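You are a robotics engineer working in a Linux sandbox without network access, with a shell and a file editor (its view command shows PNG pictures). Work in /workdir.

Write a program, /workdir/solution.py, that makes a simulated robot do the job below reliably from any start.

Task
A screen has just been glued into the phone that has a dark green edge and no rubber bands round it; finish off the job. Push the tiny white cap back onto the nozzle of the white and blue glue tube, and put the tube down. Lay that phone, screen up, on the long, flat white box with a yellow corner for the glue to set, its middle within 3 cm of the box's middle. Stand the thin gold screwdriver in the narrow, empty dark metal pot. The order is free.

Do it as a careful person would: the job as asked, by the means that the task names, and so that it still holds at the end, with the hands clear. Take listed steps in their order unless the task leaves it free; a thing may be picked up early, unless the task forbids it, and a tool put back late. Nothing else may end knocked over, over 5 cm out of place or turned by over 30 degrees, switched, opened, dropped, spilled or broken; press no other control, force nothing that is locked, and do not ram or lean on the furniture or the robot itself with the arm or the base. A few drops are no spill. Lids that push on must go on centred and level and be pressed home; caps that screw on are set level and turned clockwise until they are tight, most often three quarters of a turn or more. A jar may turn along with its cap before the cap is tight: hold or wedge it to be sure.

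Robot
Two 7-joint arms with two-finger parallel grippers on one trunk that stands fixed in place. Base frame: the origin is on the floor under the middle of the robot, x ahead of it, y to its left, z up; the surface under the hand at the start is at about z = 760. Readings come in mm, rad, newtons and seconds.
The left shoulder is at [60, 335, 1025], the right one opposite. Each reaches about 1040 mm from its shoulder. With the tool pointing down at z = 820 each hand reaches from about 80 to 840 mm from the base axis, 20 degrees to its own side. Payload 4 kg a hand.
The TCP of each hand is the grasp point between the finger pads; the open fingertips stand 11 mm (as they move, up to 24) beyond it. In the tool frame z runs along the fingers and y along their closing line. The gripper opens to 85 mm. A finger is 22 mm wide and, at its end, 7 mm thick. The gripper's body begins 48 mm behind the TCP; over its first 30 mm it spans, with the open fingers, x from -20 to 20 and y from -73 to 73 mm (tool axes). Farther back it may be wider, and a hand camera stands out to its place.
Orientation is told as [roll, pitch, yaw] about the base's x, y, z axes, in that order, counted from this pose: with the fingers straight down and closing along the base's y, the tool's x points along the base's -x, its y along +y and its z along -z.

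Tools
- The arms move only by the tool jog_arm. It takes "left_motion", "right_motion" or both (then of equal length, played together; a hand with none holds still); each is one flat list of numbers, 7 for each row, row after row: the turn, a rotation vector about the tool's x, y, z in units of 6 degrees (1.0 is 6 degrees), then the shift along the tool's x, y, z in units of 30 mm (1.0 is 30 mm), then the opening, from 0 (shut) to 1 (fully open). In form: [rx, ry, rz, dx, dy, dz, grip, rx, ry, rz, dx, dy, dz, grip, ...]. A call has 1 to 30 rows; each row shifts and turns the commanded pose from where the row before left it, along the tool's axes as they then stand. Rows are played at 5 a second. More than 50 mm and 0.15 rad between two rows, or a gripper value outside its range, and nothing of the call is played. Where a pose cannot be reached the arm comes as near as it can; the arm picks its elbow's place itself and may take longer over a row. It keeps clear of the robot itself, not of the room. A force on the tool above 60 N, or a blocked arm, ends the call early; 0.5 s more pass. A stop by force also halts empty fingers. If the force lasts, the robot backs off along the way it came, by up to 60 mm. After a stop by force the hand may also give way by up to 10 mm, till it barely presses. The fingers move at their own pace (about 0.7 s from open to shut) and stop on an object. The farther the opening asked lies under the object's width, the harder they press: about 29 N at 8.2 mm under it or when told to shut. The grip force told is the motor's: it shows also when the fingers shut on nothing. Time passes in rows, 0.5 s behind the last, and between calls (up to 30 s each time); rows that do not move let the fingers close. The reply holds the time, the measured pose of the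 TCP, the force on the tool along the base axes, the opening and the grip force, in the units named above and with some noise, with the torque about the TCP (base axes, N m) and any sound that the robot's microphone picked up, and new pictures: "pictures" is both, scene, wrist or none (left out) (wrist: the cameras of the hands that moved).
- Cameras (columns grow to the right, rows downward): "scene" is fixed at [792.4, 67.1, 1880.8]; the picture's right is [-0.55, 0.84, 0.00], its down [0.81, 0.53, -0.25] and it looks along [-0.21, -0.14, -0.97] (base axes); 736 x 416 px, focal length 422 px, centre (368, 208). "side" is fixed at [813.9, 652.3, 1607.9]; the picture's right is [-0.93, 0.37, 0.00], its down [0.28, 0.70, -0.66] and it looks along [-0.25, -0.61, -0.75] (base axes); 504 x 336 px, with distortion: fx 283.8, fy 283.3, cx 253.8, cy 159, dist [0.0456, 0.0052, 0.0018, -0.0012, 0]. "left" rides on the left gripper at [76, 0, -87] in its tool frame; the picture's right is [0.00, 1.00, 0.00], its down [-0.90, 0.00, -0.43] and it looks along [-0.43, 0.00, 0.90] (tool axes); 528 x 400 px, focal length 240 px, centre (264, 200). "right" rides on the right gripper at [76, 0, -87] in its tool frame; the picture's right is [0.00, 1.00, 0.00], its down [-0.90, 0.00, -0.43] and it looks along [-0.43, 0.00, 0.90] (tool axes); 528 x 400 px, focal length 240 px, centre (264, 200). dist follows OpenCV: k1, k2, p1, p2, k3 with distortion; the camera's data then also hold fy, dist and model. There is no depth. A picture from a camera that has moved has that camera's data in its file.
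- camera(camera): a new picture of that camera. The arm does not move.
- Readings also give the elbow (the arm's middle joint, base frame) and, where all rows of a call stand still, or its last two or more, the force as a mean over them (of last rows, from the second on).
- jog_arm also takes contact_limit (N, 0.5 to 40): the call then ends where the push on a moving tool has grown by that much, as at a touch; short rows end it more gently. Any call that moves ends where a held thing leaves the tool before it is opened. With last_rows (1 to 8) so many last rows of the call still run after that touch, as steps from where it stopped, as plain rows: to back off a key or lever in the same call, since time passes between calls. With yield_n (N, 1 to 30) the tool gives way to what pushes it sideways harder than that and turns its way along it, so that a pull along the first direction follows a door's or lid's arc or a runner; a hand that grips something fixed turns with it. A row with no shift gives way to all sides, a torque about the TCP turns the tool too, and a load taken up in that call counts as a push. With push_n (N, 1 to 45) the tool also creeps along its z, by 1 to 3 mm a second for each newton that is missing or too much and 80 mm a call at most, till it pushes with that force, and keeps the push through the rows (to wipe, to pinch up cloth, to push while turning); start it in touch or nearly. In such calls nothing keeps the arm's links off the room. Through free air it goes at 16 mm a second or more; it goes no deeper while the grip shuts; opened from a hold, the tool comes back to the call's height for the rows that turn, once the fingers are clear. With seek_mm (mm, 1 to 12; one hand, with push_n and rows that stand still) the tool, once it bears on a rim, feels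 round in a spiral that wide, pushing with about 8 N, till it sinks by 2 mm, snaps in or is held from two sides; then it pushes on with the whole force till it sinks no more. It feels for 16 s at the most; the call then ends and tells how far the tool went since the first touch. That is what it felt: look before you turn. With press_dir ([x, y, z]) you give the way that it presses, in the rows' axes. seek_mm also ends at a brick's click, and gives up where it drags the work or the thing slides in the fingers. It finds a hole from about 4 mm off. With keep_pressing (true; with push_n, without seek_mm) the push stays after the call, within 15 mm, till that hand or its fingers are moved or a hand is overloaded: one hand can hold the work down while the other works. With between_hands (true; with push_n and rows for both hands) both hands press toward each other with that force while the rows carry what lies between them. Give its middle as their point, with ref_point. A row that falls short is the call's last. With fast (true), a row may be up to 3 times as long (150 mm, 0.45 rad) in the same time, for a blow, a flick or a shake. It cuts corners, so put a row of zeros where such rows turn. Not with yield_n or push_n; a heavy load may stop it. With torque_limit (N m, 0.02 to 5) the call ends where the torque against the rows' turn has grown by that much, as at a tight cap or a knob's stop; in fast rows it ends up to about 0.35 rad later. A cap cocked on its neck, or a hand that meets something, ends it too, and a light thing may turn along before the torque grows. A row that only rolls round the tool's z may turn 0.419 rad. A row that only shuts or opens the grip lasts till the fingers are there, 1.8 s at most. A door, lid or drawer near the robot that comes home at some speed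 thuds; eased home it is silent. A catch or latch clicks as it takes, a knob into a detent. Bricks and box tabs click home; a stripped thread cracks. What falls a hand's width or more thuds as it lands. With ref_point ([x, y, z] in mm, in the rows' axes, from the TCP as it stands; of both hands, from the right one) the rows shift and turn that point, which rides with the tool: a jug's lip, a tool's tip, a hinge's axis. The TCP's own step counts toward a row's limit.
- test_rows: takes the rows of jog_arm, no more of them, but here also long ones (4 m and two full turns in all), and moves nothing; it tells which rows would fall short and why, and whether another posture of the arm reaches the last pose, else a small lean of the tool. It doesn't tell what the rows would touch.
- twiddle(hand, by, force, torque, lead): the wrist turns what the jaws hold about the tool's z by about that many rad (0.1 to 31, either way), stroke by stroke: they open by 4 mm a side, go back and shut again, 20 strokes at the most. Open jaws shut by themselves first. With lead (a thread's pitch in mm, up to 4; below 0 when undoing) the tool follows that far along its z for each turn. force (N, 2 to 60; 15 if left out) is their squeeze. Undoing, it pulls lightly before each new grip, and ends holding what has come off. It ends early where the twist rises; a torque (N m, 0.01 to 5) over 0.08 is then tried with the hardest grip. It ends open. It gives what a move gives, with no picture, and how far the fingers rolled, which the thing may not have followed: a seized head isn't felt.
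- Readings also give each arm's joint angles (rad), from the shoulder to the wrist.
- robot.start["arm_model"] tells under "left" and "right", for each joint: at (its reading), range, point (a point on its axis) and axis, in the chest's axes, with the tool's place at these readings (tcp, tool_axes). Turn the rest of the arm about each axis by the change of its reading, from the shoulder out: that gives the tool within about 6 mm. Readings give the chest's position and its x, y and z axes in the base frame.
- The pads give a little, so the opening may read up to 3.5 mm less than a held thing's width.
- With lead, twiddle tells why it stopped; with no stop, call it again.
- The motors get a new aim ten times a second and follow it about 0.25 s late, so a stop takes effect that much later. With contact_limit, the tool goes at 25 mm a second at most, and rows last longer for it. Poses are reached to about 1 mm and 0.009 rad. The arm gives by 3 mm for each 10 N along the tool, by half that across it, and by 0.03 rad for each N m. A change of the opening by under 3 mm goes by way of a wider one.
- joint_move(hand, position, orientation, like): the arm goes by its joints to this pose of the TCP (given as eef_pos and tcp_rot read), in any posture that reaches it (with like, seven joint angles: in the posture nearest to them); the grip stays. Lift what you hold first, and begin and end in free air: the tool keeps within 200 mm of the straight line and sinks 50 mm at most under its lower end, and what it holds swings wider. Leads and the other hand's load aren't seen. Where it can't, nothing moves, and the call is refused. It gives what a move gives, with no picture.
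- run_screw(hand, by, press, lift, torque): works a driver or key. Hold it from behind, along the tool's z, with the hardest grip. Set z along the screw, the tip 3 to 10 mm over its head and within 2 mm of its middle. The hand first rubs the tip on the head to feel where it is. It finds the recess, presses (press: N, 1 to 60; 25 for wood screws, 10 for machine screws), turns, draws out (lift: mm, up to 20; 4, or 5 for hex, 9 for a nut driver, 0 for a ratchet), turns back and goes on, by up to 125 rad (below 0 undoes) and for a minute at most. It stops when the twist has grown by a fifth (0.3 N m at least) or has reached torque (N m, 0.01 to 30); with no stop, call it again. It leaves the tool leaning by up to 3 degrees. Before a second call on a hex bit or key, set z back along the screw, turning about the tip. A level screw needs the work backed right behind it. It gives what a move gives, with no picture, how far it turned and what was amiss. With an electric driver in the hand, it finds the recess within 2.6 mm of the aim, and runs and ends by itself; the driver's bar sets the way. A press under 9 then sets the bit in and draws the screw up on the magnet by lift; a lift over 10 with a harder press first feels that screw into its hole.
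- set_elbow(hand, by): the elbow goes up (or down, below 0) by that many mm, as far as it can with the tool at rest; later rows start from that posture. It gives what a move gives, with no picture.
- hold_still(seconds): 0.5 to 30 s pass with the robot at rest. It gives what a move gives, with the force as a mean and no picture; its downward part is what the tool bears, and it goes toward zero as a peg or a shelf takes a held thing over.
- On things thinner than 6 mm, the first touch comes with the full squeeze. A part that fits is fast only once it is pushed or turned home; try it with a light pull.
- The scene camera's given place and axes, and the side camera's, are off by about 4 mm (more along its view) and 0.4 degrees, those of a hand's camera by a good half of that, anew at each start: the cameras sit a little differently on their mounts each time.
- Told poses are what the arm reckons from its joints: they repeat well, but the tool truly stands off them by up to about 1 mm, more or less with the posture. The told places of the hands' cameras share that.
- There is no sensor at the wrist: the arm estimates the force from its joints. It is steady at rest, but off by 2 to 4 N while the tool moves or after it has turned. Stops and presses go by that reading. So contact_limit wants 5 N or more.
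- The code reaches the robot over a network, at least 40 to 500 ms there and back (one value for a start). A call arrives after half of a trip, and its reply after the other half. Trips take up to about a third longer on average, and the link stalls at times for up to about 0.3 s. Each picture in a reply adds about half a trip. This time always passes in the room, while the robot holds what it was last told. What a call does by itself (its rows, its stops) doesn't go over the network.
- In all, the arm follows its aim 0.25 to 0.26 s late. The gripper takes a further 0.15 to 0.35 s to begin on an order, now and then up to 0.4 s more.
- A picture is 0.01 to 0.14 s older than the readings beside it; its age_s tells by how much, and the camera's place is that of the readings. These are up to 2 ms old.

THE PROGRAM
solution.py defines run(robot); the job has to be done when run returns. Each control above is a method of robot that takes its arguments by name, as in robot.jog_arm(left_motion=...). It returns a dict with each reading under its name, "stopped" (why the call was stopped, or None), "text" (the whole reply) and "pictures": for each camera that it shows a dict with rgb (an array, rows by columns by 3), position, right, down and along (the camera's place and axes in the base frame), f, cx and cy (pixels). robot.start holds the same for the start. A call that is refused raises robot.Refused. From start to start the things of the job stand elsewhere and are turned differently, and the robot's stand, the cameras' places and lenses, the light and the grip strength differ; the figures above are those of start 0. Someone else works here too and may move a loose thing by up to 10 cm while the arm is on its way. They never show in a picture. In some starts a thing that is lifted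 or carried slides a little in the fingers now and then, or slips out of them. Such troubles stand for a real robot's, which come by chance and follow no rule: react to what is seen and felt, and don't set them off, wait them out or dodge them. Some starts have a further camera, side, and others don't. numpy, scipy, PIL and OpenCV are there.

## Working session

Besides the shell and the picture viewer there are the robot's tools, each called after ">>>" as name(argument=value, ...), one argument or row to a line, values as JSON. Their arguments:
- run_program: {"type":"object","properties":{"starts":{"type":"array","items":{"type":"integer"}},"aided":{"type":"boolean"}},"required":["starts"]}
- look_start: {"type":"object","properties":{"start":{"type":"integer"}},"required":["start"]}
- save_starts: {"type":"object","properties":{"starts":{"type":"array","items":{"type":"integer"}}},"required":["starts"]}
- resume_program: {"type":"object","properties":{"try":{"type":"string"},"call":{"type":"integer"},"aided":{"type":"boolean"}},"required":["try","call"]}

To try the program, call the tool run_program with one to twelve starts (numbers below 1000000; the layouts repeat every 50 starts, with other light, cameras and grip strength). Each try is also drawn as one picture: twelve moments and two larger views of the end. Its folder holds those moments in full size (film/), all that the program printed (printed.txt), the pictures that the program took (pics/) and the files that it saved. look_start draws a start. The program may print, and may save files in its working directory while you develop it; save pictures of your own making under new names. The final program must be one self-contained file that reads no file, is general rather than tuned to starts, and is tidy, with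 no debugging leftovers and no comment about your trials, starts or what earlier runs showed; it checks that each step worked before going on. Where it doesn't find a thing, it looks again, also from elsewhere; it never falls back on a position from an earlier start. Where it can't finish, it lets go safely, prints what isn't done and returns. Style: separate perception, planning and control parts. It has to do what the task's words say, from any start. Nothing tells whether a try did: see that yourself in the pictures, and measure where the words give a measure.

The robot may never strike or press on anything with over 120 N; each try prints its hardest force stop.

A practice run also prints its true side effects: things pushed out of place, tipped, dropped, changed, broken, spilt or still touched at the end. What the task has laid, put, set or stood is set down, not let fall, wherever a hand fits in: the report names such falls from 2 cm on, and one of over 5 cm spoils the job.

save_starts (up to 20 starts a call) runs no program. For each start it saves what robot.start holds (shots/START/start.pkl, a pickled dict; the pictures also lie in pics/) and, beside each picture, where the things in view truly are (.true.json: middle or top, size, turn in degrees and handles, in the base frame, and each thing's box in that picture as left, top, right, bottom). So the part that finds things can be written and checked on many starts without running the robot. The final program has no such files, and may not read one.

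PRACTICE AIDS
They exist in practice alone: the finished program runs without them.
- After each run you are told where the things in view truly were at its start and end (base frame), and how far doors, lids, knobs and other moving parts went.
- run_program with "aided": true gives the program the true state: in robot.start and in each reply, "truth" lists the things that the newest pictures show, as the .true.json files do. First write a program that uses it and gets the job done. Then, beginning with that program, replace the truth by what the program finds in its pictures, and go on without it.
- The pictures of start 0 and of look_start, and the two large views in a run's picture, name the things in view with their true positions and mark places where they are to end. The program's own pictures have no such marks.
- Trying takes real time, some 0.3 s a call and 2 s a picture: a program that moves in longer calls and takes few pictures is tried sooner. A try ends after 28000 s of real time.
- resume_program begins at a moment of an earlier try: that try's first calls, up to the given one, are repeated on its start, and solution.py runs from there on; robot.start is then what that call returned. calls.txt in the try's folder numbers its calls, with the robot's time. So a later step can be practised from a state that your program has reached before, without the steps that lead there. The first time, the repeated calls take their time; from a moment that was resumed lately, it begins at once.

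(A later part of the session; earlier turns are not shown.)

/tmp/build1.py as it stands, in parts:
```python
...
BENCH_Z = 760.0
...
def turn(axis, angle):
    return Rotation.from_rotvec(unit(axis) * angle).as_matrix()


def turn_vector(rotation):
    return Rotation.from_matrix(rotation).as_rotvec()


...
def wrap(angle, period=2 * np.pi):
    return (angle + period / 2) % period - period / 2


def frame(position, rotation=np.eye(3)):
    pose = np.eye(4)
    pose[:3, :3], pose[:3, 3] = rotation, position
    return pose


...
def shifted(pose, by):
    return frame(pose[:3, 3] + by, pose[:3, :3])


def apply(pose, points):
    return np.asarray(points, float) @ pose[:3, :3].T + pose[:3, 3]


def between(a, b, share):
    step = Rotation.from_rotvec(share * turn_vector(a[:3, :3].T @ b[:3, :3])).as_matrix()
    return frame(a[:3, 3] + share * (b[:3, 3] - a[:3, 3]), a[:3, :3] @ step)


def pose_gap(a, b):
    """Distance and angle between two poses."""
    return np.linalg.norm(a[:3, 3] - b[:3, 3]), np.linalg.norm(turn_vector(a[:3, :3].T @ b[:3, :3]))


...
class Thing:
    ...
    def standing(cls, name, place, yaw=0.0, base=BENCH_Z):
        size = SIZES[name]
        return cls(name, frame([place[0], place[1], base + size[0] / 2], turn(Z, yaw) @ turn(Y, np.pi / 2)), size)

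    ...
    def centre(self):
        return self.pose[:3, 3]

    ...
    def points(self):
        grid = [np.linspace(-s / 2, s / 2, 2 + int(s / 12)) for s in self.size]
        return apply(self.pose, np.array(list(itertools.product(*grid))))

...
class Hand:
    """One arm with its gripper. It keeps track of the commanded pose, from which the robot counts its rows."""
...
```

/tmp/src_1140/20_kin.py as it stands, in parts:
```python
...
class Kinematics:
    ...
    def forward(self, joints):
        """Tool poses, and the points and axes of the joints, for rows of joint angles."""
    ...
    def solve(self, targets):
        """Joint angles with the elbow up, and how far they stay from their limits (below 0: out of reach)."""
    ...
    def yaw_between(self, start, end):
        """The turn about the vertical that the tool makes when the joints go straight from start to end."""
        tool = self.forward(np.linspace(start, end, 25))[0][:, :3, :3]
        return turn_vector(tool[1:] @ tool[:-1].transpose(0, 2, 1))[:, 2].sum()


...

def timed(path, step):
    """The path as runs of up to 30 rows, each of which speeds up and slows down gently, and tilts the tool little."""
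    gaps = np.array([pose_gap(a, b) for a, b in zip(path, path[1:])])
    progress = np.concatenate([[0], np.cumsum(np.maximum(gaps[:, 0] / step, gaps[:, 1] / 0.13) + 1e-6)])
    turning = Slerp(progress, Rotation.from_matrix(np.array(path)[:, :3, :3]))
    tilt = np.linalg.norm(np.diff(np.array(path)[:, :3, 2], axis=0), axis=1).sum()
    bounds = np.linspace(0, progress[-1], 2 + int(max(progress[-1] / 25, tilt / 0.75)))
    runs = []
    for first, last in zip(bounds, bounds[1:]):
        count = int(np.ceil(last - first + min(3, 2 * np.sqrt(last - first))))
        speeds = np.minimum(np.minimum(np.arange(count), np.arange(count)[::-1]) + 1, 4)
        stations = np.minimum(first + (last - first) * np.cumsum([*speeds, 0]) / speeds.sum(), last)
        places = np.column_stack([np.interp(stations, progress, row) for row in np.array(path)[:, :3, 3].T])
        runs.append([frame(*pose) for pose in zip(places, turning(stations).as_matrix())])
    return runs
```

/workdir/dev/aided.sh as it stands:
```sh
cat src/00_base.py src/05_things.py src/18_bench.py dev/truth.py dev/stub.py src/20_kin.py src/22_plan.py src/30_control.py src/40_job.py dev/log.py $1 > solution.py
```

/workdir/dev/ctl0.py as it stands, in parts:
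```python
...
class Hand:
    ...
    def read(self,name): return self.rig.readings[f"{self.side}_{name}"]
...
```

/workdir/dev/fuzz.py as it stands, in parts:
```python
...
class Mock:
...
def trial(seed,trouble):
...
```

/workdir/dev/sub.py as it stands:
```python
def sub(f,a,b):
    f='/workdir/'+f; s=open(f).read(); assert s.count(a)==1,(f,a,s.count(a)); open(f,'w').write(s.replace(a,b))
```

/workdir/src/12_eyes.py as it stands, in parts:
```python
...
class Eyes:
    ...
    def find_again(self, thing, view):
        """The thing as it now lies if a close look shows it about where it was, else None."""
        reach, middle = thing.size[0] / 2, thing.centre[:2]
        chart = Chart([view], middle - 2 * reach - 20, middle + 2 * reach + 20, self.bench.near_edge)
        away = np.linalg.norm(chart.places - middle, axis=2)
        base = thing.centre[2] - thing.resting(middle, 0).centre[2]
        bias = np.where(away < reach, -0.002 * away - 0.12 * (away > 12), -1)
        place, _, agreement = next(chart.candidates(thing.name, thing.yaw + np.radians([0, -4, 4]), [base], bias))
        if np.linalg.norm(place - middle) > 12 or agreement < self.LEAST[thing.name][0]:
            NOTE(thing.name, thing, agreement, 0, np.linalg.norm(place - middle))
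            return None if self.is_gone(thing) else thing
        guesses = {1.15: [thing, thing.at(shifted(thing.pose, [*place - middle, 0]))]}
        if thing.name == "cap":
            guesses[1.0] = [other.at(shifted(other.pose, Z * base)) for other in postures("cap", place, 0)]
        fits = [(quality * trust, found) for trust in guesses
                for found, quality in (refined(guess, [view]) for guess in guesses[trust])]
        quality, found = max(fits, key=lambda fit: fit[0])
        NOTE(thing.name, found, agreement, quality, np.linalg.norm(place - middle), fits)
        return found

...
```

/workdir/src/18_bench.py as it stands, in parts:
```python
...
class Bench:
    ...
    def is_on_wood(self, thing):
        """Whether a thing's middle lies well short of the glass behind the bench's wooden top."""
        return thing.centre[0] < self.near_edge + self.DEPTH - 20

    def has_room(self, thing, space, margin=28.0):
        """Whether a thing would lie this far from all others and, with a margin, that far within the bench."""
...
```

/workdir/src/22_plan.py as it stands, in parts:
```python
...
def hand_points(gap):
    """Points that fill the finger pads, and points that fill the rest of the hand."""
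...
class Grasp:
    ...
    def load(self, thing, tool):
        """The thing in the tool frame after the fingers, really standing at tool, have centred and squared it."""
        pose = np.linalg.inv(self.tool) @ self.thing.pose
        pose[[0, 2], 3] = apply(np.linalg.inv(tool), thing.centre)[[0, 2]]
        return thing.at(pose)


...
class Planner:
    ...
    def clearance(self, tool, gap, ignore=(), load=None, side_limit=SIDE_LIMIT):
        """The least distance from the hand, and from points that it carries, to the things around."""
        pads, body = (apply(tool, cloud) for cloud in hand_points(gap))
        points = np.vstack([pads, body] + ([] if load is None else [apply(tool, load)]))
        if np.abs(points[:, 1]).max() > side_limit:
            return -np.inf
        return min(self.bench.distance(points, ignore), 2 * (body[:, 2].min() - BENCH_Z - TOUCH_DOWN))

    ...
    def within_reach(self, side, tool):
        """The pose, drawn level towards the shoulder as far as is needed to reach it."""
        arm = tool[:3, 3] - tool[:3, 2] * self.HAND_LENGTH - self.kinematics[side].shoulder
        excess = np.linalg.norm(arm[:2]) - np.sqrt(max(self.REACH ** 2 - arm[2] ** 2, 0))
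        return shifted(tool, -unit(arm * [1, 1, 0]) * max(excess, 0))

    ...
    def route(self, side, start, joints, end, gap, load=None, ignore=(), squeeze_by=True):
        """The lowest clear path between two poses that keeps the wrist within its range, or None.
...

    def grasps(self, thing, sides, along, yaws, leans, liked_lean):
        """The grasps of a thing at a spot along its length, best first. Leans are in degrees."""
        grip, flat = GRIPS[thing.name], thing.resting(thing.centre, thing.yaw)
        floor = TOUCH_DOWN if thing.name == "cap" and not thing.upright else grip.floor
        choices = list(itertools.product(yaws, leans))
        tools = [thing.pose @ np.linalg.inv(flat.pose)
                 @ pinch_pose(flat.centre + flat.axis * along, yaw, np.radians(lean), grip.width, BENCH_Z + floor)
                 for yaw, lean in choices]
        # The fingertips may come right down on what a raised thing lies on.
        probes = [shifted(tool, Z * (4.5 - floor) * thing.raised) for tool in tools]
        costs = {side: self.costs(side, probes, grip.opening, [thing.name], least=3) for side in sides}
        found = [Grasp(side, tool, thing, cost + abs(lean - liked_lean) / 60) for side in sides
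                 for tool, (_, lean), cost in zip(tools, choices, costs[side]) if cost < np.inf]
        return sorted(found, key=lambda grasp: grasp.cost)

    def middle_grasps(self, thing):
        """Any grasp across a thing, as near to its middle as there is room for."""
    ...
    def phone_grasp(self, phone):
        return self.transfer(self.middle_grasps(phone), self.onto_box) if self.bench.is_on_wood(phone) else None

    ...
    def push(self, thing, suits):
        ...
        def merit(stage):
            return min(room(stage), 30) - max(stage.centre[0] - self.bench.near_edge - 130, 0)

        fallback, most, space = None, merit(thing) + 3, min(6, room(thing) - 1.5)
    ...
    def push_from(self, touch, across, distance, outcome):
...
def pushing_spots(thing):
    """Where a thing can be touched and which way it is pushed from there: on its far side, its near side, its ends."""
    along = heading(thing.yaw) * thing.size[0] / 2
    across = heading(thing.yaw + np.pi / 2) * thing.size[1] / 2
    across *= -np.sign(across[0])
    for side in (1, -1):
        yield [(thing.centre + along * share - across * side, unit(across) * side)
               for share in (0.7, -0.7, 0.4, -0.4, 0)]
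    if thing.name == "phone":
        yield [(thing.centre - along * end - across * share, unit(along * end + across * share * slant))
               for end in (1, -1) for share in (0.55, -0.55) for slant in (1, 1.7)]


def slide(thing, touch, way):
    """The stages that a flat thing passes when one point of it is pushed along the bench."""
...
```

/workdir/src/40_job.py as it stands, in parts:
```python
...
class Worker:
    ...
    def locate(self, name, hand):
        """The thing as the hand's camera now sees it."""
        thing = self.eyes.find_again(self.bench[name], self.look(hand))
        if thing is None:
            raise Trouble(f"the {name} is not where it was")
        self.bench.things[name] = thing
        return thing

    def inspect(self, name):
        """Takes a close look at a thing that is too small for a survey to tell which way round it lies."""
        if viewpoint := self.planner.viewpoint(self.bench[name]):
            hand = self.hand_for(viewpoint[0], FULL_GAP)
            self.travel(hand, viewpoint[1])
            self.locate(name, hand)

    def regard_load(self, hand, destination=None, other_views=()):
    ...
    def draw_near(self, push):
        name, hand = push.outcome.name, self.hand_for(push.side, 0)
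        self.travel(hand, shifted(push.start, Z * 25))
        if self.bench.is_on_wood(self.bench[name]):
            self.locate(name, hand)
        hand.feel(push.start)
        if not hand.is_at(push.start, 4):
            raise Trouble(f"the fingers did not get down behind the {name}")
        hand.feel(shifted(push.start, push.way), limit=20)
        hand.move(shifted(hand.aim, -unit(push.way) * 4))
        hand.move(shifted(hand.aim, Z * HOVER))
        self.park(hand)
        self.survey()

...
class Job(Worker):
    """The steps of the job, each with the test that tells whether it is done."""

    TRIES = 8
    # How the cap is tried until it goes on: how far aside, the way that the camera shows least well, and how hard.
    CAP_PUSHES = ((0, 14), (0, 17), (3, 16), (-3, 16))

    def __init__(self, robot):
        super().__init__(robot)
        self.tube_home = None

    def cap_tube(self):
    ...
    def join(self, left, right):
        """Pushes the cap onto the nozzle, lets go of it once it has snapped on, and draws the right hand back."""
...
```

>>> run_program(
  starts=[80,61,64,71,73,105],
  aided=true,
)

```text
start 80: the program ran to its end; ended at 281 s after 127 calls; force stops 0; side effects: none; picture: runs/032_start80/film.png
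truly, at the start (base frame, mm): glue tube middle [750.0, -61.0, 768.0], turned -90.0 degrees; green phone middle [799.0, 72.0, 764.0], turned -90.0 degrees; screen box middle [873.0, 367.0, 769.0], turned 117.0 degrees; pentalobe screwdriver middle [672.0, 168.0, 764.0], turned 112.0 degrees; steel pot middle [771.0, -273.0, 795.0], turned -107.0 degrees
truly, at the end (base frame, mm): glue tube middle [747.0, -62.0, 768.0], turned -92.0 degrees; green phone middle [874.0, 368.0, 782.0], turned -44.0 degrees; screen box middle [873.0, 367.0, 769.0], turned 117.0 degrees; pentalobe screwdriver middle [772.0, -276.0, 812.0], turned -66.0 degrees; steel pot middle [771.0, -273.0, 795.0], turned -107.0 degrees; watch display middle [720.0, -280.0, 764.0], turned -90.0 degrees; board brush middle [750.0, -500.0, 766.0], turned 0.0 degrees
truly, parts that move: solder sucker plunger slides from 0 (shut) to 24 (open) mm: -0 at the start, -0 to -0 on the way, -0 at the end; pull-out tray slides from 0 (shut) to 800 (open) mm: 0 at the start, 0 to 0 on the way, 0 at the end
The job is done.

start 61: the program ran to its end; ended at 266 s after 124 calls; force stops 0; side effects: none; picture: runs/032_start61/film.png
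truly, at the start (base frame, mm): glue tube middle [699.0, -111.0, 768.0], turned -90.0 degrees; green phone middle [698.0, 75.0, 764.0], turned -90.0 degrees; screen box middle [725.0, 333.0, 769.0], turned 97.0 degrees; pentalobe screwdriver middle [821.0, 106.0, 764.0], turned 68.0 degrees; steel pot middle [671.0, -430.0, 795.0], turned -35.0 degrees; glue cap middle [680.0, -200.0, 769.0], turned -90.0 degrees; watch display middle [670.0, -330.0, 764.0], turned -90.0 degrees
truly, at the end (base frame, mm): glue tube middle [701.0, -108.0, 768.0], turned -93.0 degrees; green phone middle [726.0, 333.0, 782.0], turned -84.0 degrees; screen box middle [725.0, 333.0, 769.0], turned 97.0 degrees; pentalobe screwdriver middle [673.0, -434.0, 813.0], turned -55.0 degrees; steel pot middle [671.0, -430.0, 795.0], turned -35.0 degrees; watch display middle [670.0, -330.0, 764.0], turned -90.0 degrees; board brush middle [700.0, -550.0, 766.0], turned 0.0 degrees
truly, parts that move: solder sucker plunger slides from 0 (shut) to 24 (open) mm: -0 at the start, -0 to -0 on the way, -0 at the end; booster volt dial turns from 0 (shut) to 270 (open) degrees: 0 at the start, 0 to 0 on the way, 0 at the end
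The job is done.

start 64: the program ran to its end; ended at 301 s after 141 calls; force stops 0; side effects: none; picture: runs/032_start64/film.png
truly, at the start (base frame, mm): glue tube middle [699.0, -161.0, 768.0], turned -90.0 degrees; green phone middle [793.0, -41.0, 764.0], turned -90.0 degrees; screen box middle [698.0, 420.0, 769.0], turned -138.0 degrees; pentalobe screwdriver middle [609.0, 90.0, 764.0], turned 71.0 degrees; steel pot middle [629.0, -318.0, 795.0], turned 12.0 degrees; glue cap middle [680.0, -250.0, 769.0], turned -90.0 degrees; watch display middle [670.0, -380.0, 764.0], turned -90.0 degrees
truly, at the end (base frame, mm): glue tube middle [699.0, -160.0, 768.0], turned -92.0 degrees; green phone middle [698.0, 420.0, 782.0], turned 43.0 degrees; screen box middle [698.0, 420.0, 769.0], turned -138.0 degrees; pentalobe screwdriver middle [629.0, -320.0, 814.0], turned 105.0 degrees; steel pot middle [629.0, -318.0, 795.0], turned 12.0 degrees; watch display middle [670.0, -380.0, 764.0], turned -90.0 degrees; board brush middle [700.0, -600.0, 766.0], turned 0.0 degrees; glue cap middle [639.0, -158.0, 774.0], turned -95.0 degrees
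truly, parts that move: booster volt dial turns from 0 (shut) to 270 (open) degrees: 0 at the start, 0 to 0 on the way, 0 at the end; solder sucker plunger slides from 0 (shut) to 24 (open) mm: -0 at the start, -0 to -0 on the way, -0 at the end
The job is done.

start 71: the program ran to its end; ended at 405 s after 162 calls; force stops 0; side effects: none; picture: runs/032_start71/film.png
truly, at the start (base frame, mm): glue tube middle [749.0, -161.0, 768.0], turned -90.0 degrees; green phone middle [869.0, -51.0, 764.0], turned -90.0 degrees; screen box middle [741.0, 334.0, 769.0], turned -62.0 degrees; pentalobe screwdriver middle [697.0, -70.0, 764.0], turned -57.0 degrees; steel pot middle [811.0, -226.0, 795.0], turned 106.0 degrees
truly, at the end (base frame, mm): glue tube middle [748.0, -160.0, 768.0], turned -92.0 degrees; green phone middle [741.0, 335.0, 782.0], turned -62.0 degrees; screen box middle [741.0, 334.0, 769.0], turned -62.0 degrees; pentalobe screwdriver middle [811.0, -225.0, 814.0], turned -43.0 degrees; steel pot middle [811.0, -226.0, 795.0], turned 106.0 degrees; watch display middle [720.0, -380.0, 764.0], turned -90.0 degrees; board brush middle [750.0, -600.0, 766.0], turned 0.0 degrees; glue cap middle [688.0, -159.0, 774.0], turned -91.0 degrees; booster volt dial middle [665.0, 739.0, 778.0], turned to 0.0 degrees (shut 0.0, open 270.0)
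truly, parts that move: booster volt dial turns from 0 (shut) to 270 (open) degrees: 0 at the start, 0 to 0 on the way, 0 at the end; solder sucker plunger slides from 0 (shut) to 24 (open) mm: -0 at the start, -0 to -0 on the way, -0 at the end; booster power button slides from 0 (shut) to 2 (open) mm: -0 at the start, -0 to -0 on the way, -0 at the end
Trying again: the phone is not where it was.
The job is done.

start 73: the program ran to its end; ended at 349 s after 143 calls; force stops 0; side effects: none; picture: runs/032_start73/film.png
truly, at the start (base frame, mm): glue tube middle [750.0, -111.0, 768.0], turned -90.0 degrees; green phone middle [848.0, 32.0, 764.0], turned -90.0 degrees; screen box middle [710.0, 456.0, 769.0], turned -173.0 degrees; pentalobe screwdriver middle [865.0, -119.0, 764.0], turned 7.0 degrees; steel pot middle [701.0, -402.0, 795.0], turned 106.0 degrees
truly, at the end (base frame, mm): glue tube middle [749.0, -112.0, 768.0], turned -92.0 degrees; green phone middle [709.0, 456.0, 782.0], turned 7.0 degrees; screen box middle [710.0, 456.0, 769.0], turned -173.0 degrees; pentalobe screwdriver middle [700.0, -405.0, 814.0], turned -112.0 degrees; steel pot middle [701.0, -402.0, 795.0], turned 106.0 degrees; watch display middle [720.0, -330.0, 764.0], turned -90.0 degrees; board brush middle [750.0, -549.0, 766.0], turned 0.0 degrees
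truly, parts that move: solder sucker plunger slides from 0 (shut) to 24 (open) mm: -0 at the start, -0 to -0 on the way, -0 at the end; booster volt dial turns from 0 (shut) to 270 (open) degrees: 0 at the start, 0 to 0 on the way, 0 at the end
The job is done.

start 105: the program ran to its end; ended at 629 s after 288 calls; force stops 0; side effects: none; picture: runs/032_start105/film.png
truly, at the start (base frame, mm): glue tube middle [699.0, -111.0, 768.0], turned -90.0 degrees; green phone middle [837.0, -45.0, 764.0], turned -90.0 degrees; screen box middle [828.0, 134.0, 769.0], turned 25.0 degrees; pentalobe screwdriver middle [743.0, -194.0, 764.0], turned -56.0 degrees; steel pot middle [822.0, -320.0, 795.0], turned -125.0 degrees; glue cap middle [680.0, -200.0, 769.0], turned -90.0 degrees; watch display middle [670.0, -330.0, 764.0], turned -90.0 degrees
truly, at the end (base frame, mm): glue tube middle [700.0, -94.0, 768.0], turned -92.0 degrees; green phone middle [829.0, 133.0, 782.0], turned 25.0 degrees; screen box middle [828.0, 134.0, 769.0], turned 25.0 degrees; pentalobe screwdriver middle [823.0, -319.0, 814.0], turned 178.0 degrees; steel pot middle [822.0, -320.0, 795.0], turned -125.0 degrees; watch display middle [670.0, -330.0, 764.0], turned -90.0 degrees; board brush middle [700.0, -550.0, 766.0], turned 0.0 degrees
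truly, parts that move: solder sucker plunger slides from 0 (shut) to 24 (open) mm: -0 at the start, -0 to -0 on the way, -0 at the end; booster volt dial turns from 0 (shut) to 270 (open) degrees: 0 at the start, 0 to 0 on the way, 0 at the end
Trying again: the phone is not in the fingers.
Trying again: the phone is not where it was.
Trying again: the phone is not where it was.
Trying again: the phone is not in the fingers.
Trying again: the phone is not where it was.
Trying again: the phone is not in the fingers.
The job is done.
```

```bash
cd /workdir; for s in 80 61 64 71 73 105; do echo "== $s"; grep -A9 "^DRAW_NEAR" runs/032_start$s/log.txt | grep -E "DRAW|find_again|RECOVER" | cut -c1-150; done; echo; grep -E "^(PICK|PUT|DRAW|RECOVER|LAY|STAND|SURVEY)|find_again phone|is_still|find_held phone" runs/032_start105/log.txt | cut -c1-130 | sed -n '/LAY/,$p'
```

```text
== 80
DRAW_NEAR 
     . find_again phone [799.  72. 764.] err [-0.1 -0.4  0. ] yaw 90/-90 tilt 0/0 0.61 0.41 2.0
== 61
== 64
DRAW_NEAR 
     . find_again phone [795. -41. 764.] err [1.6 0.  0. ] yaw 90/-90 tilt 0/0 0.56 0.54 2.0
== 71
DRAW_NEAR 
     . find_again phone [868. -51. 764.] err [-1.   0.4  0. ] yaw 90/-90 tilt 0/0 0.28 0.0 0.0
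RECOVER the phone is not where it was
DRAW_NEAR 
     . find_again phone [868. -50. 764.] err [-1.2  0.8  0. ] yaw 90/-90 tilt 0/0 0.28 0.0 0.0
== 73
DRAW_NEAR 
     . find_again phone [849.  30. 764.] err [ 0.5 -1.8  0. ] yaw 90/-90 tilt 0/0 0.47 0.5 2.0
== 105
DRAW_NEAR 

LAY_PHONE 
DRAW_NEAR 
SURVEY 
PICK phone left lean 45
     . find_again phone [820. -59. 764.] err [ 0.3 -2.7  0. ] yaw 113/-67 tilt 0/0 0.88 0.38 0.0
     . find_again phone [821. -59. 764.] err [ 0.8 -2.9  0. ] yaw 114/-67 tilt 0/0 0.92 0.39 0.0
RECOVER the phone is not in the fingers
SURVEY 
LAY_PHONE 
PICK phone left lean 35
     . find_again phone [823. -31. 764.] err [ 0.8 -2.4  0. ] yaw 127/-53 tilt 0/0 0.81 0.34 11.31
     . find_again phone [823. -31. 764.] err [-72.2  -3.4   0. ] yaw 127/-51 tilt 0/0 0.17 0.0 8.25
RECOVER the phone is not where it was
SURVEY 
LAY_PHONE 
PICK phone left lean 50
     . find_again phone [893. -30. 764.] err [-2. -2.  0.] yaw 125/-51 tilt 0/0 -0.0 0.0 187.21
RECOVER the phone is not where it was
SURVEY 
LAY_PHONE 
PICK phone left lean 50
     . find_again phone [895. -30. 764.] err [ 0. -2.  0.] yaw 128/-51 tilt 0/0 -0.0 0.0 187.84
     . find_again phone [895. -30. 764.] err [ 0. -2.  0.] yaw 128/-51 tilt 0/0 -0.0 0.0 187.84
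PUT 
RECOVER the phone is not in the fingers
SURVEY 
LAY_PHONE 
PICK phone left lean 45
     . find_again phone [879. -24. 764.] err [ 0. -1.  0.] yaw 125/-54 tilt 0/0 -0.0 0.0 183.36
RECOVER the phone is not where it was
SURVEY 
LAY_PHONE 
PICK phone left lean 45
     . find_again phone [881. -24. 764.] err [ 2. -1.  0.] yaw 125/-54 tilt 0/0 -0.0 0.0 183.85
     . find_again phone [881. -24. 764.] err [ 2. -1.  0.] yaw 125/-54 tilt 0/0 -0.0 0.0 183.85
PUT 
PICK phone left lean 25
     . find_again phone [670.  29. 764.] err [ 0.2 -3.   0. ] yaw 91/-89 tilt 0/0 0.8 0.58 4.47
     . find_again phone [670.  29. 764.] err [-0. -3.  0.] yaw 91/-89 tilt 0/0 0.95 0.52 4.47
RECOVER the phone is not in the fingers
SURVEY 
LAY_PHONE 
PICK phone left lean 28
     . find_again phone [718.  57. 773.] err [ 0.1 -3.  -0.6] yaw 124/-56 tilt 14/15 0.96 0.6 4.47
     . find_again phone [719.  57. 773.] err [ 0.5 -3.2 -0.6] yaw 124/-56 tilt 14/15 0.9 0.47 4.0
     . find_held phone [826. 132. 804.] err [-0.7  0.3 -1.1] yaw -155/25 tilt 0/1 0.44
     . is_still_there box [829. 133. 769.] err [ 0.8 -1.2  0. ] yaw 25/25 tilt 0/0 1.0 0.22 0.0
SURVEY 
```

```bash
cd /workdir && export OMP_NUM_THREADS=1; python3 dev/fuzz.py "[3]" tc | cut -c1-900
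```

```text
3 FAIL Not done: the cap is not on the tube.['tube'] 35s t c t push-d d d p ['the cap is not in the fingers.x1', 'the tube is not in the fingers.x1', 'the tube was not found.x6'] ['slip cap d128 y-305 yaw-164', 'slip tube d-121 y62 yaw-104'] (np.int64(619), {'tube': (498, 62, -104), 'cap': (747, -305, -164), 'phone': (875, 178, 35), 'box': (875, 178, 53), 'driver': (862, -294, 132), 'pot': (862, -294, -10)})
```

```bash
cd /workdir && grep -B5 "^RECOVER the phone is not in" runs/032_start105/log.txt | grep -v "pic " | sed -e 's/q \[[^]]*\]//; s/ jog_//; s/  */ /g' | cut -c1-230; echo; grep -c "phone is not in the fingers" runs/0{27,28,30,31}*/printed.txt | grep -v ":0"
```

```text
 . find_again phone [821. -59. 764.] err [ 0.8 -2.9 0. ] yaw 114/-67 tilt 0/0 0.92 0.39 0.0
 263 l [819.4 -56.3 778.6] gap 85.1 g0.1 F [0.3, 2.0, -0.9] 
 266 l [819.2 -56. 779.1] gap 74.0 g41.7 F [0.2, 1.5, 1.2] 
 268 l [819.2 -56.2 813.5] gap 74.0 g41.6 F [-1.0, 0.2, -2.6] [phone [-6. -1. 2.] y-66.0 t1]
 270 l [822.5 25.2 819.8] gap 19.3 g1.3 F [1.4, 0.9, -0.6] [phone [-15. 48. 44.] y-53.0 t0] stopped in row 10 (left hand): the held thing left the tool; the commanded pose is now the measured one
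RECOVER the phone is not in the fingers
--
 410 l [892.9 -27.2 779.2] gap 85.1 g0.0 F [1.3, 0.8, -0.3] 
 412 l [893.7 -26.5 779.7] gap 74.0 g41.2 F [0.9, 0.4, 0.7] 
 414 l [893.1 -26.6 813.8] gap 74.0 g41.5 F [1.5, 2.4, -3.7] [phone [-0. -0. -0.] y-51.0 t0]
PUT 
 416 l [742.8 16.3 827.2] gap 0.0 g27.5 F [1.2, 0.3, 0.8] [phone [ 4. -124. 80.] y-54.0 t0] stopped in row 8 (left hand): the held thing left the tool; the commanded pose is now the measured one
RECOVER the phone is not in the fingers
--
 . find_again phone [670. 29. 764.] err [-0. -3. 0.] yaw 91/-89 tilt 0/0 0.95 0.52 4.47
 532 l [670.4 29.4 778. ] gap 85.1 g0.1 F [-0.4, -0.4, -0.6] 
 533 l [670. 29.6 778.8] gap 74.0 g41.0 F [0.4, -0.9, 0.9] 
 535 l [670.4 29.6 813. ] gap 74.0 g41.5 F [-0.3, 0.9, -3.4] [phone [-3. -1. -1.] y-89.0 t0]
 538 l [746.9 79.7 823.7] gap 0.0 g14.7 F [0.8, 0.2, -1.3] [phone [-27. 32. 26.] y-56.0 t15] stopped in row 12 (left hand): the held thing left the tool; the commanded pose is now the measured one
RECOVER the phone is not in the fingers

runs/027_start53/printed.txt:1
runs/027_start67/printed.txt:2
runs/028_start76/printed.txt:1
runs/028_start78/printed.txt:1
runs/030_start101/printed.txt:1
runs/030_start82/printed.txt:2
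runs/031_start113/printed.txt:1
runs/031_start116/printed.txt:1
runs/031_start118/printed.txt:1
```

```bash
cd /workdir && cat > /tmp/f5.py <<'E'
import sys; seeds=eval(sys.argv[1]); tr=sys.argv[2]; sys.argv=['x']
exec(open('/workdir/dev/fuzz.py').read().split("if __name__")[0])
osync=Mock.reply
orig=Hand.play
def play(self,poses,**o):
    if self.load:
        c=np.array([(p@self.load.pose)[:3,3] for p in poses]); d=c[:,0]-self.rig.robot.edge
        if d.min()<15 or d.max()>265 or c[:,2].max()>960:
            st=[f.name for f in traceback.extract_stack()][3:-1]
            print('  OFF',self.side,self.load.name,st,'depth',d.min().round(),d.max().round(),'z',c[:,2].max().round(),'from',c[0].round(),'to',c[-1].round(),file=sys.stderr)
    return orig(self,poses,**o)
Hand.play=play
for s in seeds: trial(s,tr)
E
export OMP_NUM_THREADS=1; (python3 /tmp/f5.py "range(400,440)" "" > /tmp/f5b.txt 2>&1 &); timeout 500 python3 /tmp/f5.py "[3]+list(range(300,316))" tc 2>&1 | grep -v " ok " | cut -c1-230; sleep 20; grep -c " ok " /tmp/f5b.txt; grep OFF /tmp/f5b.txt | cut -c1-200
```

```text
  OFF left tube ['cap_tube', 'travel', 'follow'] depth 3.0 160.0 z 837.0 from [779. -60. 813.] to [622.  29. 837.]
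  OFF left tube ['cap_tube', 'travel', 'follow'] depth -132.0 -4.0 z 847.0 from [615.  32. 837.] to [487.  32. 847.]
3 FAIL Not done: the cap is not on the tube.['tube'] 35s t c t push-d d d p ['the cap is not in the fingers.x1', 'the tube is not in the fingers.x1', 'the tube was not found.x6'] ['slip cap d128 y-305 yaw-164', 'slip tube d-121 y6
  OFF left tube ['cap_tube', 'travel', 'follow'] depth 13.0 159.0 z 819.0 from [778. -90. 803.] to [632.   3. 819.]
  OFF right driver ['stand_driver', 'grasp_for', 'g', 'pick', 'move', 'follow'] depth 14.0 14.0 z 799.0 from [633. -40. 767.] to [633. -40. 799.]
  OFF right driver ['stand_driver', 'grasp_for', 'put', 'travel', 'follow'] depth 15.0 70.0 z 799.0 from [634. -40. 799.] to [689.   0. 792.]
  OFF right cap ['cap_tube', 'travel', 'follow'] depth -56.0 60.0 z 802.0 from [629. -83. 800.] to [513. -84. 802.]
  OFF right cap ['cap_tube', 'travel', 'follow'] depth -74.0 -40.0 z 806.0 from [511. -83. 802.] to [529.   1. 806.]
  OFF right cap ['cap_tube', 'travel', 'follow'] depth -37.0 76.0 z 813.0 from [532.   4. 806.] to [645.  75. 810.]
30
  OFF right cap ['cap_tube', 'travel', 'follow'] depth 93.0 104.0 z 961.0 from [ 723. -212.  957.] to [ 712. -145.  932.]
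  OFF left driver ['stand_driver', 'travel', 'follow'] depth 8.0 129.0 z 889.0 from [748. -60. 808.] to [627. -48. 889.]
  OFF left driver ['stand_driver', 'travel', 'follow'] depth -0.0 58.0 z 909.0 from [625. -47. 890.] to [677. -86. 909.]
  OFF right cap ['cap_tube', 'travel', 'follow'] depth 93.0 104.0 z 961.0 from [ 723. -212.  957.] to [ 712. -145.  932.]
  OFF right cap ['cap_tube', 'travel', 'follow'] depth 93.0 102.0 z 961.0 from [ 721. -186.  958.] to [712. -90. 932.]
  OFF left driver ['stand_driver', 'travel', 'follow'] depth -25.0 75.0 z 902.0 from [641. -10. 885.] to [544.  12. 902.]
  OFF left driver ['stand_driver', 'travel', 'follow'] depth -90.0 -29.0 z 912.0 from [540.  12. 902.] to [487. -56. 912.]
  OFF left driver ['stand_driver', 'travel', 'follow'] depth -80.0 24.0 z 915.0 from [489. -60. 913.] to [ 592. -199.  908.]
  OFF right cap ['cap_tube', 'travel', 'follow'] depth 93.0 102.0 z 961.0 from [ 721. -186.  958.] to [712. -90. 932.]
  OFF left driver ['stand_driver', 'grasp_for', 'put', 'travel', 'follow'] depth 2.0 44.0 z 799.0 from [663.  86. 799.] to [621.  76. 796.]
  OFF left driver ['stand_driver', 'grasp_for', 'put', 'travel', 'follow'] depth -2.0 100.0 z 795.0 from [620.  77. 795.] to [719.  30. 792.]
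  OFF left driver ['stand_driver', 'travel', 'follow'] depth -14.0 89.0 z 910.0 from [658.  61. 891.] to [555.  28. 910.]
  OFF left driver ['stand_driver', 'travel', 'follow'] depth -17.0 45.0 z 915.0 from [554.  26. 910.] to [ 614. -115.  908.]
  OFF right driver ['stand_driver', 'travel', 'follow'] depth 168.0 265.0 z 915.0 from [ 737. -308.  910.] to [ 834. -466.  908.]
  OFF right driver ['stand_driver', 'move', 'follow'] depth 265.0 265.0 z 904.0 from [ 834. -466.  904.] to [ 834. -466.  893.]
  OFF right driver ['stand_driver', 'move', 'follow'] depth 265.0 265.0 z 893.0 from [ 834. -466.  893.] to [ 834. -466.  893.]
  OFF right driver ['stand_driver', 'feel', '<genexpr>'] depth 265.0 265.0 z 891.0 from [ 834. -466.  891.] to [ 834. -466.  809.]
```

```bash
cd /workdir && cp -r src /tmp/src_1300 && grep -n "yaw_between\|straight_path" src/*.py && sed -n '/def route/,/return None/p' src/22_plan.py && grep -c " ok " /tmp/f5b.txt; grep -v OFF /tmp/f5b.txt | grep -v " ok " | cut -c1-200; grep -n OFF /tmp/f5b.txt | awk '{print $1}' | tr '\n' ' '; grep -A3 "depth -" /tmp/f5b.txt | grep " ok " | cut -c1-80
```

```text
src/20_kin.py:55:    def yaw_between(self, start, end):
src/20_kin.py:61:def straight_path(start, end, yaw_hint=0.0):
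src/22_plan.py:160:        hint = kinematics.yaw_between(joints, kinematics.solve(end)[0][0])
src/22_plan.py:162:        level = straight_path(start, end, hint)
    def route(self, side, start, joints, end, gap, load=None, ignore=(), squeeze_by=True):
        """The lowest clear path between two poses that keeps the wrist within its range, or None.

        It rises and sinks straight at its ends. Where it is too cramped for that, it gains height and room as it goes.
        """
        def room(pose):
            return self.clearance(pose, gap, ignore, load, self.SIDE_LIMIT + 30)

        kinematics = self.kinematics[side]
        hint = kinematics.yaw_between(joints, kinematics.solve(end)[0][0])
        cloud = np.vstack([*hand_points(gap)] + ([] if load is None else [load]))
        level = straight_path(start, end, hint)
        far = pose_gap(start, end)[0] > 60 or pose_gap(start, end)[1] > 0.3
        floor = BENCH_Z + (25 if load is not None or not far else 115)
        lows = np.array([apply(pose, cloud)[:, 2].min() for pose in level])
        end_rooms = np.array([room(start), room(end)])
        from_ends = np.array([[pose_gap(pose, other)[0] for other in (start, end)] for pose in level])
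        for cramped, lift in itertools.product((False, True) if squeeze_by else (False,), range(0, 161, 20)):
            rises = floor + lift - lows
            needs = np.full(len(level), 25.0 if far else min(15, end_rooms.min() - 1))
            if cramped:
                rises = np.minimum(rises, np.maximum(from_ends.min(1) - 40, BENCH_Z + 25 - lows))
                needs = np.minimum(needs, (np.maximum(end_rooms - 4, 5) + from_ends / 8).min(1))
            path = [self.within_reach(side, shifted(pose, Z * max(0, rise))) for pose, rise in zip(level, rises)]
            if all(room(pose) > need for pose, need in zip(path, needs)):
                return path + [end]
        return None
39
420 FAIL Not done: the phone is not on the box.[] 17s t c d ['the phone is out of reach.x8']  (np.int64(569), {'tube': (700, -61, -180), 'cap': (640, -61, 0), 'phone': (827, 296, -90), 'box': (719, 40
1: 2: 3: 6: 9: 11: 12: 13: 15: 29: 30: 32: 33: 37: 38: 39: 40: 49: 53: 54: 57: 61: 62: 63: 64: 400 ok 32s t c d d push-p p   
401 ok 8s t c d d push-p p   
405 ok 4s t c d p   
406 ok 37s t c d p   
419 ok 6s t c d d push-p p   
421 ok 4s t c d p   
422 ok 5s t c d p   
434 ok 4s t t c d p t   
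435 ok 4s t c d d p   
```

```bash
cd /workdir && grep FAIL /tmp/f5b.txt | cut -c1-400; python3 - <<'E'
exec(open('dev/sub.py').read())
sub('src/20_kin.py','''    def yaw_between(self, start, end):
        """The turn about the vertical that the tool makes when the joints go straight from start to end."""
        tool = self.forward(np.linspace(start, end, 25))[0][:, :3, :3]
        return turn_vector(tool[1:] @ tool[:-1].transpose(0, 2, 1))[:, 2].sum()
''','''    def turns_between(self, start, end):
        """How far the tool turns about the vertical, and about its own z, as the joints go straight to their end."""
        tool = self.forward(np.linspace(start, end, 25))[0][:, :3, :3]
        steps = turn_vector(tool[1:] @ tool[:-1].transpose(0, 2, 1))
        return steps[:, 2].sum(), (steps * tool[1:, :, 2]).sum()
''')
s=open('src/20_kin.py').read()
a=s.index('def straight_path'); b=s.index('def timed')
s=s[:a]+'''def spun_path(start, end, hint):
    """Poses along a straight line, turning about the vertical in the sense that is nearest to the hint."""
    _, _, qz, qw = Rotation.from_matrix(end[:3, :3] @ start[:3, :3].T).as_quat()
    yaw = hint + wrap(2 * np.arctan2(qz, qw) - hint)
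    lean = turn_vector(turn(Z, -yaw) @ end[:3, :3] @ start[:3, :3].T)
    way = end[:3, 3] - start[:3, 3]
    count = 1 + int(max(np.linalg.norm(way) / 30, np.hypot(yaw, np.linalg.norm(lean)) / 0.13))
    return [frame(start[:3, 3] + way * s, turn(Z, yaw * s) @ Rotation.from_rotvec(lean * s).as_matrix() @ start[:3, :3])
            for s in np.linspace(0, 1, count + 1)]


def rolled_path(start, end, hint):
    """Poses along a straight line, turning about the tool's z in the sense that is nearest to the hint."""
    _, _, qz, qw = Rotation.from_matrix(start[:3, :3].T @ end[:3, :3]).as_quat()
    roll = hint + wrap(2 * np.arctan2(qz, qw) - hint)
    unrolled = end @ frame([0, 0, 0], turn(Z, -roll))
    distance, swing = pose_gap(start, unrolled)
    count = 1 + int(max(distance / 30, np.hypot(roll, swing) / 0.13))
    return [between(start, unrolled, s) @ frame([0, 0, 0], turn(Z, roll * s)) for s in np.linspace(0, 1, count + 1)]


'''+s[b:]
open('src/20_kin.py','w').write(s)
s=open('src/22_plan.py').read()
a=s.index('    def route('); b=s.index('    def grasps(')
s=s[:a]+'''    def route(self, side, start, joints, end, gap, load=None, ignore=(), squeeze_by=True):
        """A clear path between two poses that keeps the wrist within its range, or None.

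        What is carried stays as level as it is, unless the arm would then have to swing it out over the floor.
        """
        def overhang(line):
            return max(0, self.bench.near_edge + 10 - min(self.within_reach(side, pose)[0, 3] for pose in line))

        kinematics = self.kinematics[side]
        yaw, roll = kinematics.turns_between(joints, kinematics.solve(end)[0][0])
        lines = [spun_path(start, end, yaw)]
        if load is not None and overhang(lines[0]):
            rolled = rolled_path(start, end, roll)
            if overhang(rolled) < overhang(lines[0]) - 10:
                lines.insert(0, rolled)
        paths = (self.raised_clear(side, line, gap, load, ignore, cramped)
                 for cramped in ((False, True) if squeeze_by else (False,)) for line in lines)
        return next(filter(None, paths), None)

    def raised_clear(self, side, line, gap, load, ignore, cramped):
        """The poses of a line, raised just as far as it takes to clear everything, or None.

        The path rises and sinks straight at its ends or, if they are cramped, gains height and room as it goes.
        """
        def room(pose):
            return self.clearance(pose, gap, ignore, load, self.SIDE_LIMIT + 30)

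        start, end = line[0], line[-1]
        far = pose_gap(start, end)[0] > 60 or pose_gap(start, end)[1] > 0.3
        floor = BENCH_Z + (25 if load is not None or not far else 115)
        cloud = np.vstack([*hand_points(gap)] + ([] if load is None else [load]))
        lows = np.array([apply(pose, cloud)[:, 2].min() for pose in line])
        end_rooms = np.array([room(start), room(end)])
        needs, highest = np.full(len(line), 25.0 if far else min(15, end_rooms.min() - 1)), np.inf
        if cramped:
            from_ends = np.array([[pose_gap(pose, other)[0] for other in (start, end)] for pose in line])
            needs = np.minimum(needs, (np.maximum(end_rooms - 4, 5) + from_ends / 8).min(1))
            highest = np.maximum(from_ends.min(1) - 40, BENCH_Z + 25 - lows)
        for lift in range(0, 161, 20):
            rises = np.maximum(np.minimum(floor + lift - lows, highest), 0)
            path = [self.within_reach(side, shifted(pose, Z * rise)) for pose, rise in zip(line, rises)]
            if all(room(pose) > need for pose, need in zip(path, needs)):
                return path + [end]
        return None

'''+s[b:]
open('src/22_plan.py','w').write(s)
sub('src/40_job.py','TRIES = 8','TRIES = 12')
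sub('src/12_eyes.py','''        reach, middle = thing.size[0] / 2, thing.centre[:2]
''','''        if thing.name == "phone" and not self.bench.is_on_wood(thing):
            return thing
        reach, middle = thing.size[0] / 2, thing.centre[:2]
''')
sub('src/12_eyes.py','''        """The thing as it now lies if a close look shows it about where it was, else None."""''','''        """The thing as it now lies if a close look shows it about where it was, else None.

        Against the dark glass, the phone does not show well enough to tell.
        """''')
sub('src/40_job.py','''        if self.bench.is_on_wood(self.bench[name]):
            self.locate(name, hand)
''','''        self.locate(name, hand)
''')
E
sed -i 's/d.min()<15 or d.max()>265 or c\[:,2\].max()>960/d.min()<0/' /tmp/f5.py
export OMP_NUM_THREADS=1; (python3 /tmp/f5.py "[400,401,405,406,419,421,422,434,435]" "" > /tmp/f5b.txt 2>&1 &); timeout 500 python3 /tmp/f5.py "[3]+list(range(300,316))" tc 2>&1 | grep -E "OFF|FAIL|unreach|hit|CRASH" | cut -c1-330; cut -c1-200 /tmp/f5b.txt
```

```text
420 FAIL Not done: the phone is not on the box.[] 17s t c d ['the phone is out of reach.x8']  (np.int64(569), {'tube': (700, -61, -180), 'cap': (640, -61, 0), 'phone': (827, 296, -90), 'box': (719, 402, 91), 'driver': (614, -115, 84), 'pot': (614, -115, 176)})
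313 ok 10s t t c t c d d p ['the tube is not in the fingers.x1', 'the cap is not in the fingers.x1'] ['slip tube d127 y-102 yaw167', 'slip cap d84 y-85 yaw4', 'hit cap holding tube'] 
314 ok 15s t t c t c d d p ['the tube is not in the fingers.x1', 'the cap is not in the fingers.x1'] ['slip tube d167 y-22 yaw-140', 'slip cap d108 y-102 yaw-152', 'unreachable right [ 541. -196.  907.]'] 
  OFF left driver ['stand_driver', 'travel', 'follow'] depth -0.0 58.0 z 909.0 from [625. -47. 890.] to [677. -86. 909.]
400 ok 34s t c d d push-p p   
401 ok 9s t c d d push-p p   
405 ok 4s t c d p   
406 ok 38s t c d p   
  OFF left driver ['stand_driver', 'grasp_for', 'put', 'travel', 'follow'] depth -2.0 100.0 z 795.0 from [620.  77. 795.] to [719.  30. 792.]
419 ok 7s t c d d push-p p   
421 ok 5s t c d p   
422 ok 5s t c d p   
434 ok 5s t t c d p t   
435 ok 5s t c d d p   
```

```bash
cd /workdir && cat > /tmp/f420.py <<'E'
import sys; sys.argv=['x']
exec(open('/workdir/dev/fuzz.py').read().split("if __name__")[0])
m=Mock(420,''); job=Job(m); b=job.bench; b.near_edge=m.edge
b.things={n:t for n,t in m.th.items() if n not in('cap','driver')}; b.clutter=list(m.cl); b.capped=True
p=job.planner; d=b['phone']
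print('mid',len(p.middle_grasps(d)), 'room',b.distance(d.points(),['phone']))
for touches in pushing_spots(d):
    for touch,way in touches:
        row=[]
        for dist in (25,40,55,70,90,110):
            sw=slide(d,touch,way*dist); e=sw[-1]
            row.append(f"{int(all(b.has_room(s,6,margin=0) for s in sw))}{int(bool(p.push_from(touch,way,dist,e)))}{int(bool(p.phone_grasp(e)))}{int(bool(p.middle_grasps(e)))} x{e.centre[0]:.0f} r{b.distance(e.points(),['phone']):.0f} a{np.degrees(e.yaw):.0f}")
        print(touch[:2].round(),way[:2].round(1),' | '.join(row))
E
python3 /tmp/f420.py
```

```text
mid 0 room 21.561682658901432
[864. 241.] [-1. -0.] 1100 x811 r6 a-99 | 0100 x802 r-1 a-105 | 0111 x794 r-8 a-111 | 0100 x786 r-8 a-118 | 0100 x776 r-8 a-126 | 0100 x766 r-8 a-135
[864. 352.] [-1. -0.] 0100 x811 r-6 a-81 | 0111 x802 r-8 a-75 | 0111 x794 r-8 a-69 | 0111 x786 r-8 a-62 | 0011 x776 r-8 a-54 | 0011 x766 r-8 a-45
[864. 265.] [-1. -0.] 0100 x806 r2 a-97 | 0100 x794 r-8 a-102 | 0111 x782 r-8 a-107 | 0111 x771 r-8 a-112 | 0100 x756 r-8 a-119 | 0100 x743 r-8 a-127
[864. 328.] [-1. -0.] 0100 x806 r-8 a-83 | 0111 x794 r-8 a-78 | 0111 x782 r-8 a-73 | 0111 x771 r-8 a-68 | 0011 x756 r-8 a-61 | 0011 x743 r-8 a-53
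[864. 296.] [-1. -0.] 0100 x802 r-3 a-90 | 0100 x787 r-8 a-90 | 0111 x772 r-8 a-90 | 0111 x757 r-8 a-90 | 0111 x737 r-8 a-90 | 0011 x717 r-8 a-90
[790. 241.] [1. 0.] 1000 x842 r26 a-81 | 1000 x851 r27 a-75 | 1000 x859 r29 a-69 | 1001 x867 r30 a-62 | 1001 x877 r33 a-54 | 1001 x887 r37 a-45
[790. 352.] [1. 0.] 1000 x842 r39 a-99 | 1000 x851 r48 a-105 | 1000 x859 r56 a-111 | 1000 x867 r61 a-118 | 1001 x877 r65 a-126 | 1001 x887 r63 a-135
[790. 265.] [1. 0.] 1000 x847 r34 a-83 | 1000 x860 r40 a-78 | 1000 x871 r46 a-73 | 1000 x882 r51 a-68 | 1000 x897 r58 a-61 | 1001 x910 r66 a-53
[790. 328.] [1. 0.] 1000 x847 r44 a-97 | 1000 x860 r56 a-102 | 1000 x871 r68 a-107 | 1000 x882 r78 a-112 | 1000 x897 r88 a-119 | 1000 x910 r94 a-127
[790. 296.] [1. 0.] 1000 x852 r47 a-90 | 1000 x867 r62 a-90 | 1000 x882 r77 a-90 | 1000 x897 r92 a-90 | 1000 x917 r112 a-90 | 1000 x937 r132 a-90
[847. 375.] [-0.2 -1. ] 1100 x820 r15 a-90 | 1100 x817 r12 a-90 | 1100 x813 r8 a-90 | 0100 x809 r4 a-90 | 0100 x804 r20 a-90 | 0100 x799 r39 a-90
[847. 375.] [-0.4 -0.9] 1100 x819 r12 a-88 | 0100 x815 r6 a-87 | 0100 x811 r-0 a-86 | 0100 x807 r3 a-84 | 0111 x802 r22 a-82 | 0111 x798 r40 a-79
[806. 375.] [ 0.2 -1. ] 1100 x833 r28 a-90 | 1100 x837 r32 a-90 | 1000 x840 r35 a-90 | 1000 x844 r39 a-90 | 1000 x849 r48 a-90 | 1000 x854 r63 a-90
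[806. 375.] [ 0.4 -0.9] 1000 x834 r30 a-92 | 1000 x838 r36 a-93 | 1000 x842 r42 a-94 | 1000 x846 r49 a-96 | 1000 x851 r59 a-98 | 1000 x855 r73 a-101
[847. 217.] [-0.2  1. ] 1100 x820 r15 a-90 | 1100 x817 r12 a-90 | 1100 x813 r8 a-90 | 0100 x809 r4 a-90 | 0100 x804 r-1 a-90 | 0100 x799 r-6 a-90
[847. 217.] [-0.4  0.9] 1100 x819 r14 a-92 | 1100 x815 r9 a-93 | 0100 x811 r3 a-94 | 0100 x807 r-3 a-96 | 0100 x802 r-8 a-98 | 0100 x798 r-8 a-101
[806. 217.] [0.2 1. ] 1100 x833 r28 a-90 | 1100 x837 r32 a-90 | 1100 x840 r35 a-90 | 1100 x844 r39 a-90 | 1000 x849 r44 a-90 | 1000 x854 r49 a-90
[806. 217.] [0.4 0.9] 1000 x834 r28 a-88 | 1000 x838 r31 a-87 | 1000 x842 r33 a-86 | 1000 x846 r35 a-84 | 1000 x851 r37 a-82 | 1000 x855 r38 a-79
```

```bash
cd /workdir && python3 - <<'E'
exec(open('dev/sub.py').read())
sub('src/22_plan.py','''            return min(room(stage), 30) - max(stage.centre[0] - self.bench.near_edge - 130, 0)
''','''            freedom = np.interp(room(stage), [-30, 30, 80], [-30, 30, 45])
            return freedom - max(stage.centre[0] - self.bench.near_edge - 130, 0)
''')
sub('src/22_plan.py','''               for end in (1, -1) for share in (0.55, -0.55) for slant in (1, 1.7)]
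''','''               for end in (1, -1) for share, slant in [*itertools.product((0.55, -0.55), (1, 1.7)), (0, 0)]]
''')
E
cat > dev/fuzzfar.py <<'E'
"""far phone with the box (or tube, pot) close by; only the phone step"""
import sys; seeds=eval(sys.argv[1]); sys.argv=['x']
exec(open('/workdir/dev/fuzz.py').read().split("if __name__")[0])
ol=layout
def layout(rng):
    while True:
        e,th,cl=ol(rng); p=th['phone']
        if p.centre[0]>780 and min(th[n].distance(p.points()).min() for n in('box','tube','pot'))<55: break
    th['driver']=Thing.standing('driver',th['pot'].centre,0,763)
    return e,th,cl
oi=Mock.__init__
def init(self,*a): oi(self,*a); self.capped=self.potted=True
Mock.__init__=init
oj=Job.__init__
def jinit(self,r): oj(self,r); self.bench.potted=True; self.TRIES=3
Job.__init__=jinit
for s in seeds: trial(s,'')
E
export OMP_NUM_THREADS=1; python3 dev/fuzz.py "[420]" | cut -c1-200;  (timeout 500 python3 dev/fuzzfar.py "range(0,100)" > /tmp/ff1.txt 2>&1 &); timeout 500 python3 dev/fuzzfar.py "range(100,200)" > /tmp/ff2.txt 2>&1; cat /tmp/ff1.txt /tmp/ff2.txt | grep -c " ok "; cat /tmp/ff1.txt /tmp/ff2.txt | grep -E "FAIL|\[" | cut -c1-330; cat /tmp/ff1.txt /tmp/ff2.txt | grep " ok " | cut -d' ' -f4- | sort | uniq -c | sort -rn | head
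```

```text
420 ok 10s t c d push-p push-p p   
198
116 FAIL Not done: the phone is not on the box.[] 22s push-p ['the phone is out of reach.x3']  (np.int64(619), {'tube': (750, -61, 180), 'cap': (690, -61, 0), 'phone': (851, 393, -90), 'box': (753, 345, 90), 'driver': (824, -214, 0), 'pot': (824, -214, -96)})
170 FAIL Not done: the phone is not on the box.[] 23s  ['the phone is out of reach.x3']  (np.int64(619), {'tube': (750, -111, 180), 'cap': (690, -111, 0), 'phone': (854, 244, -90), 'box': (742, 183, -88), 'driver': (850, -364, 0), 'pot': (850, -364, 54)})
    173 push-p p   
      9 p   
      8 push-p push-p p   
      6 p p   
      1 t push-p p t   
      1 push-p push-p push-p p   
```

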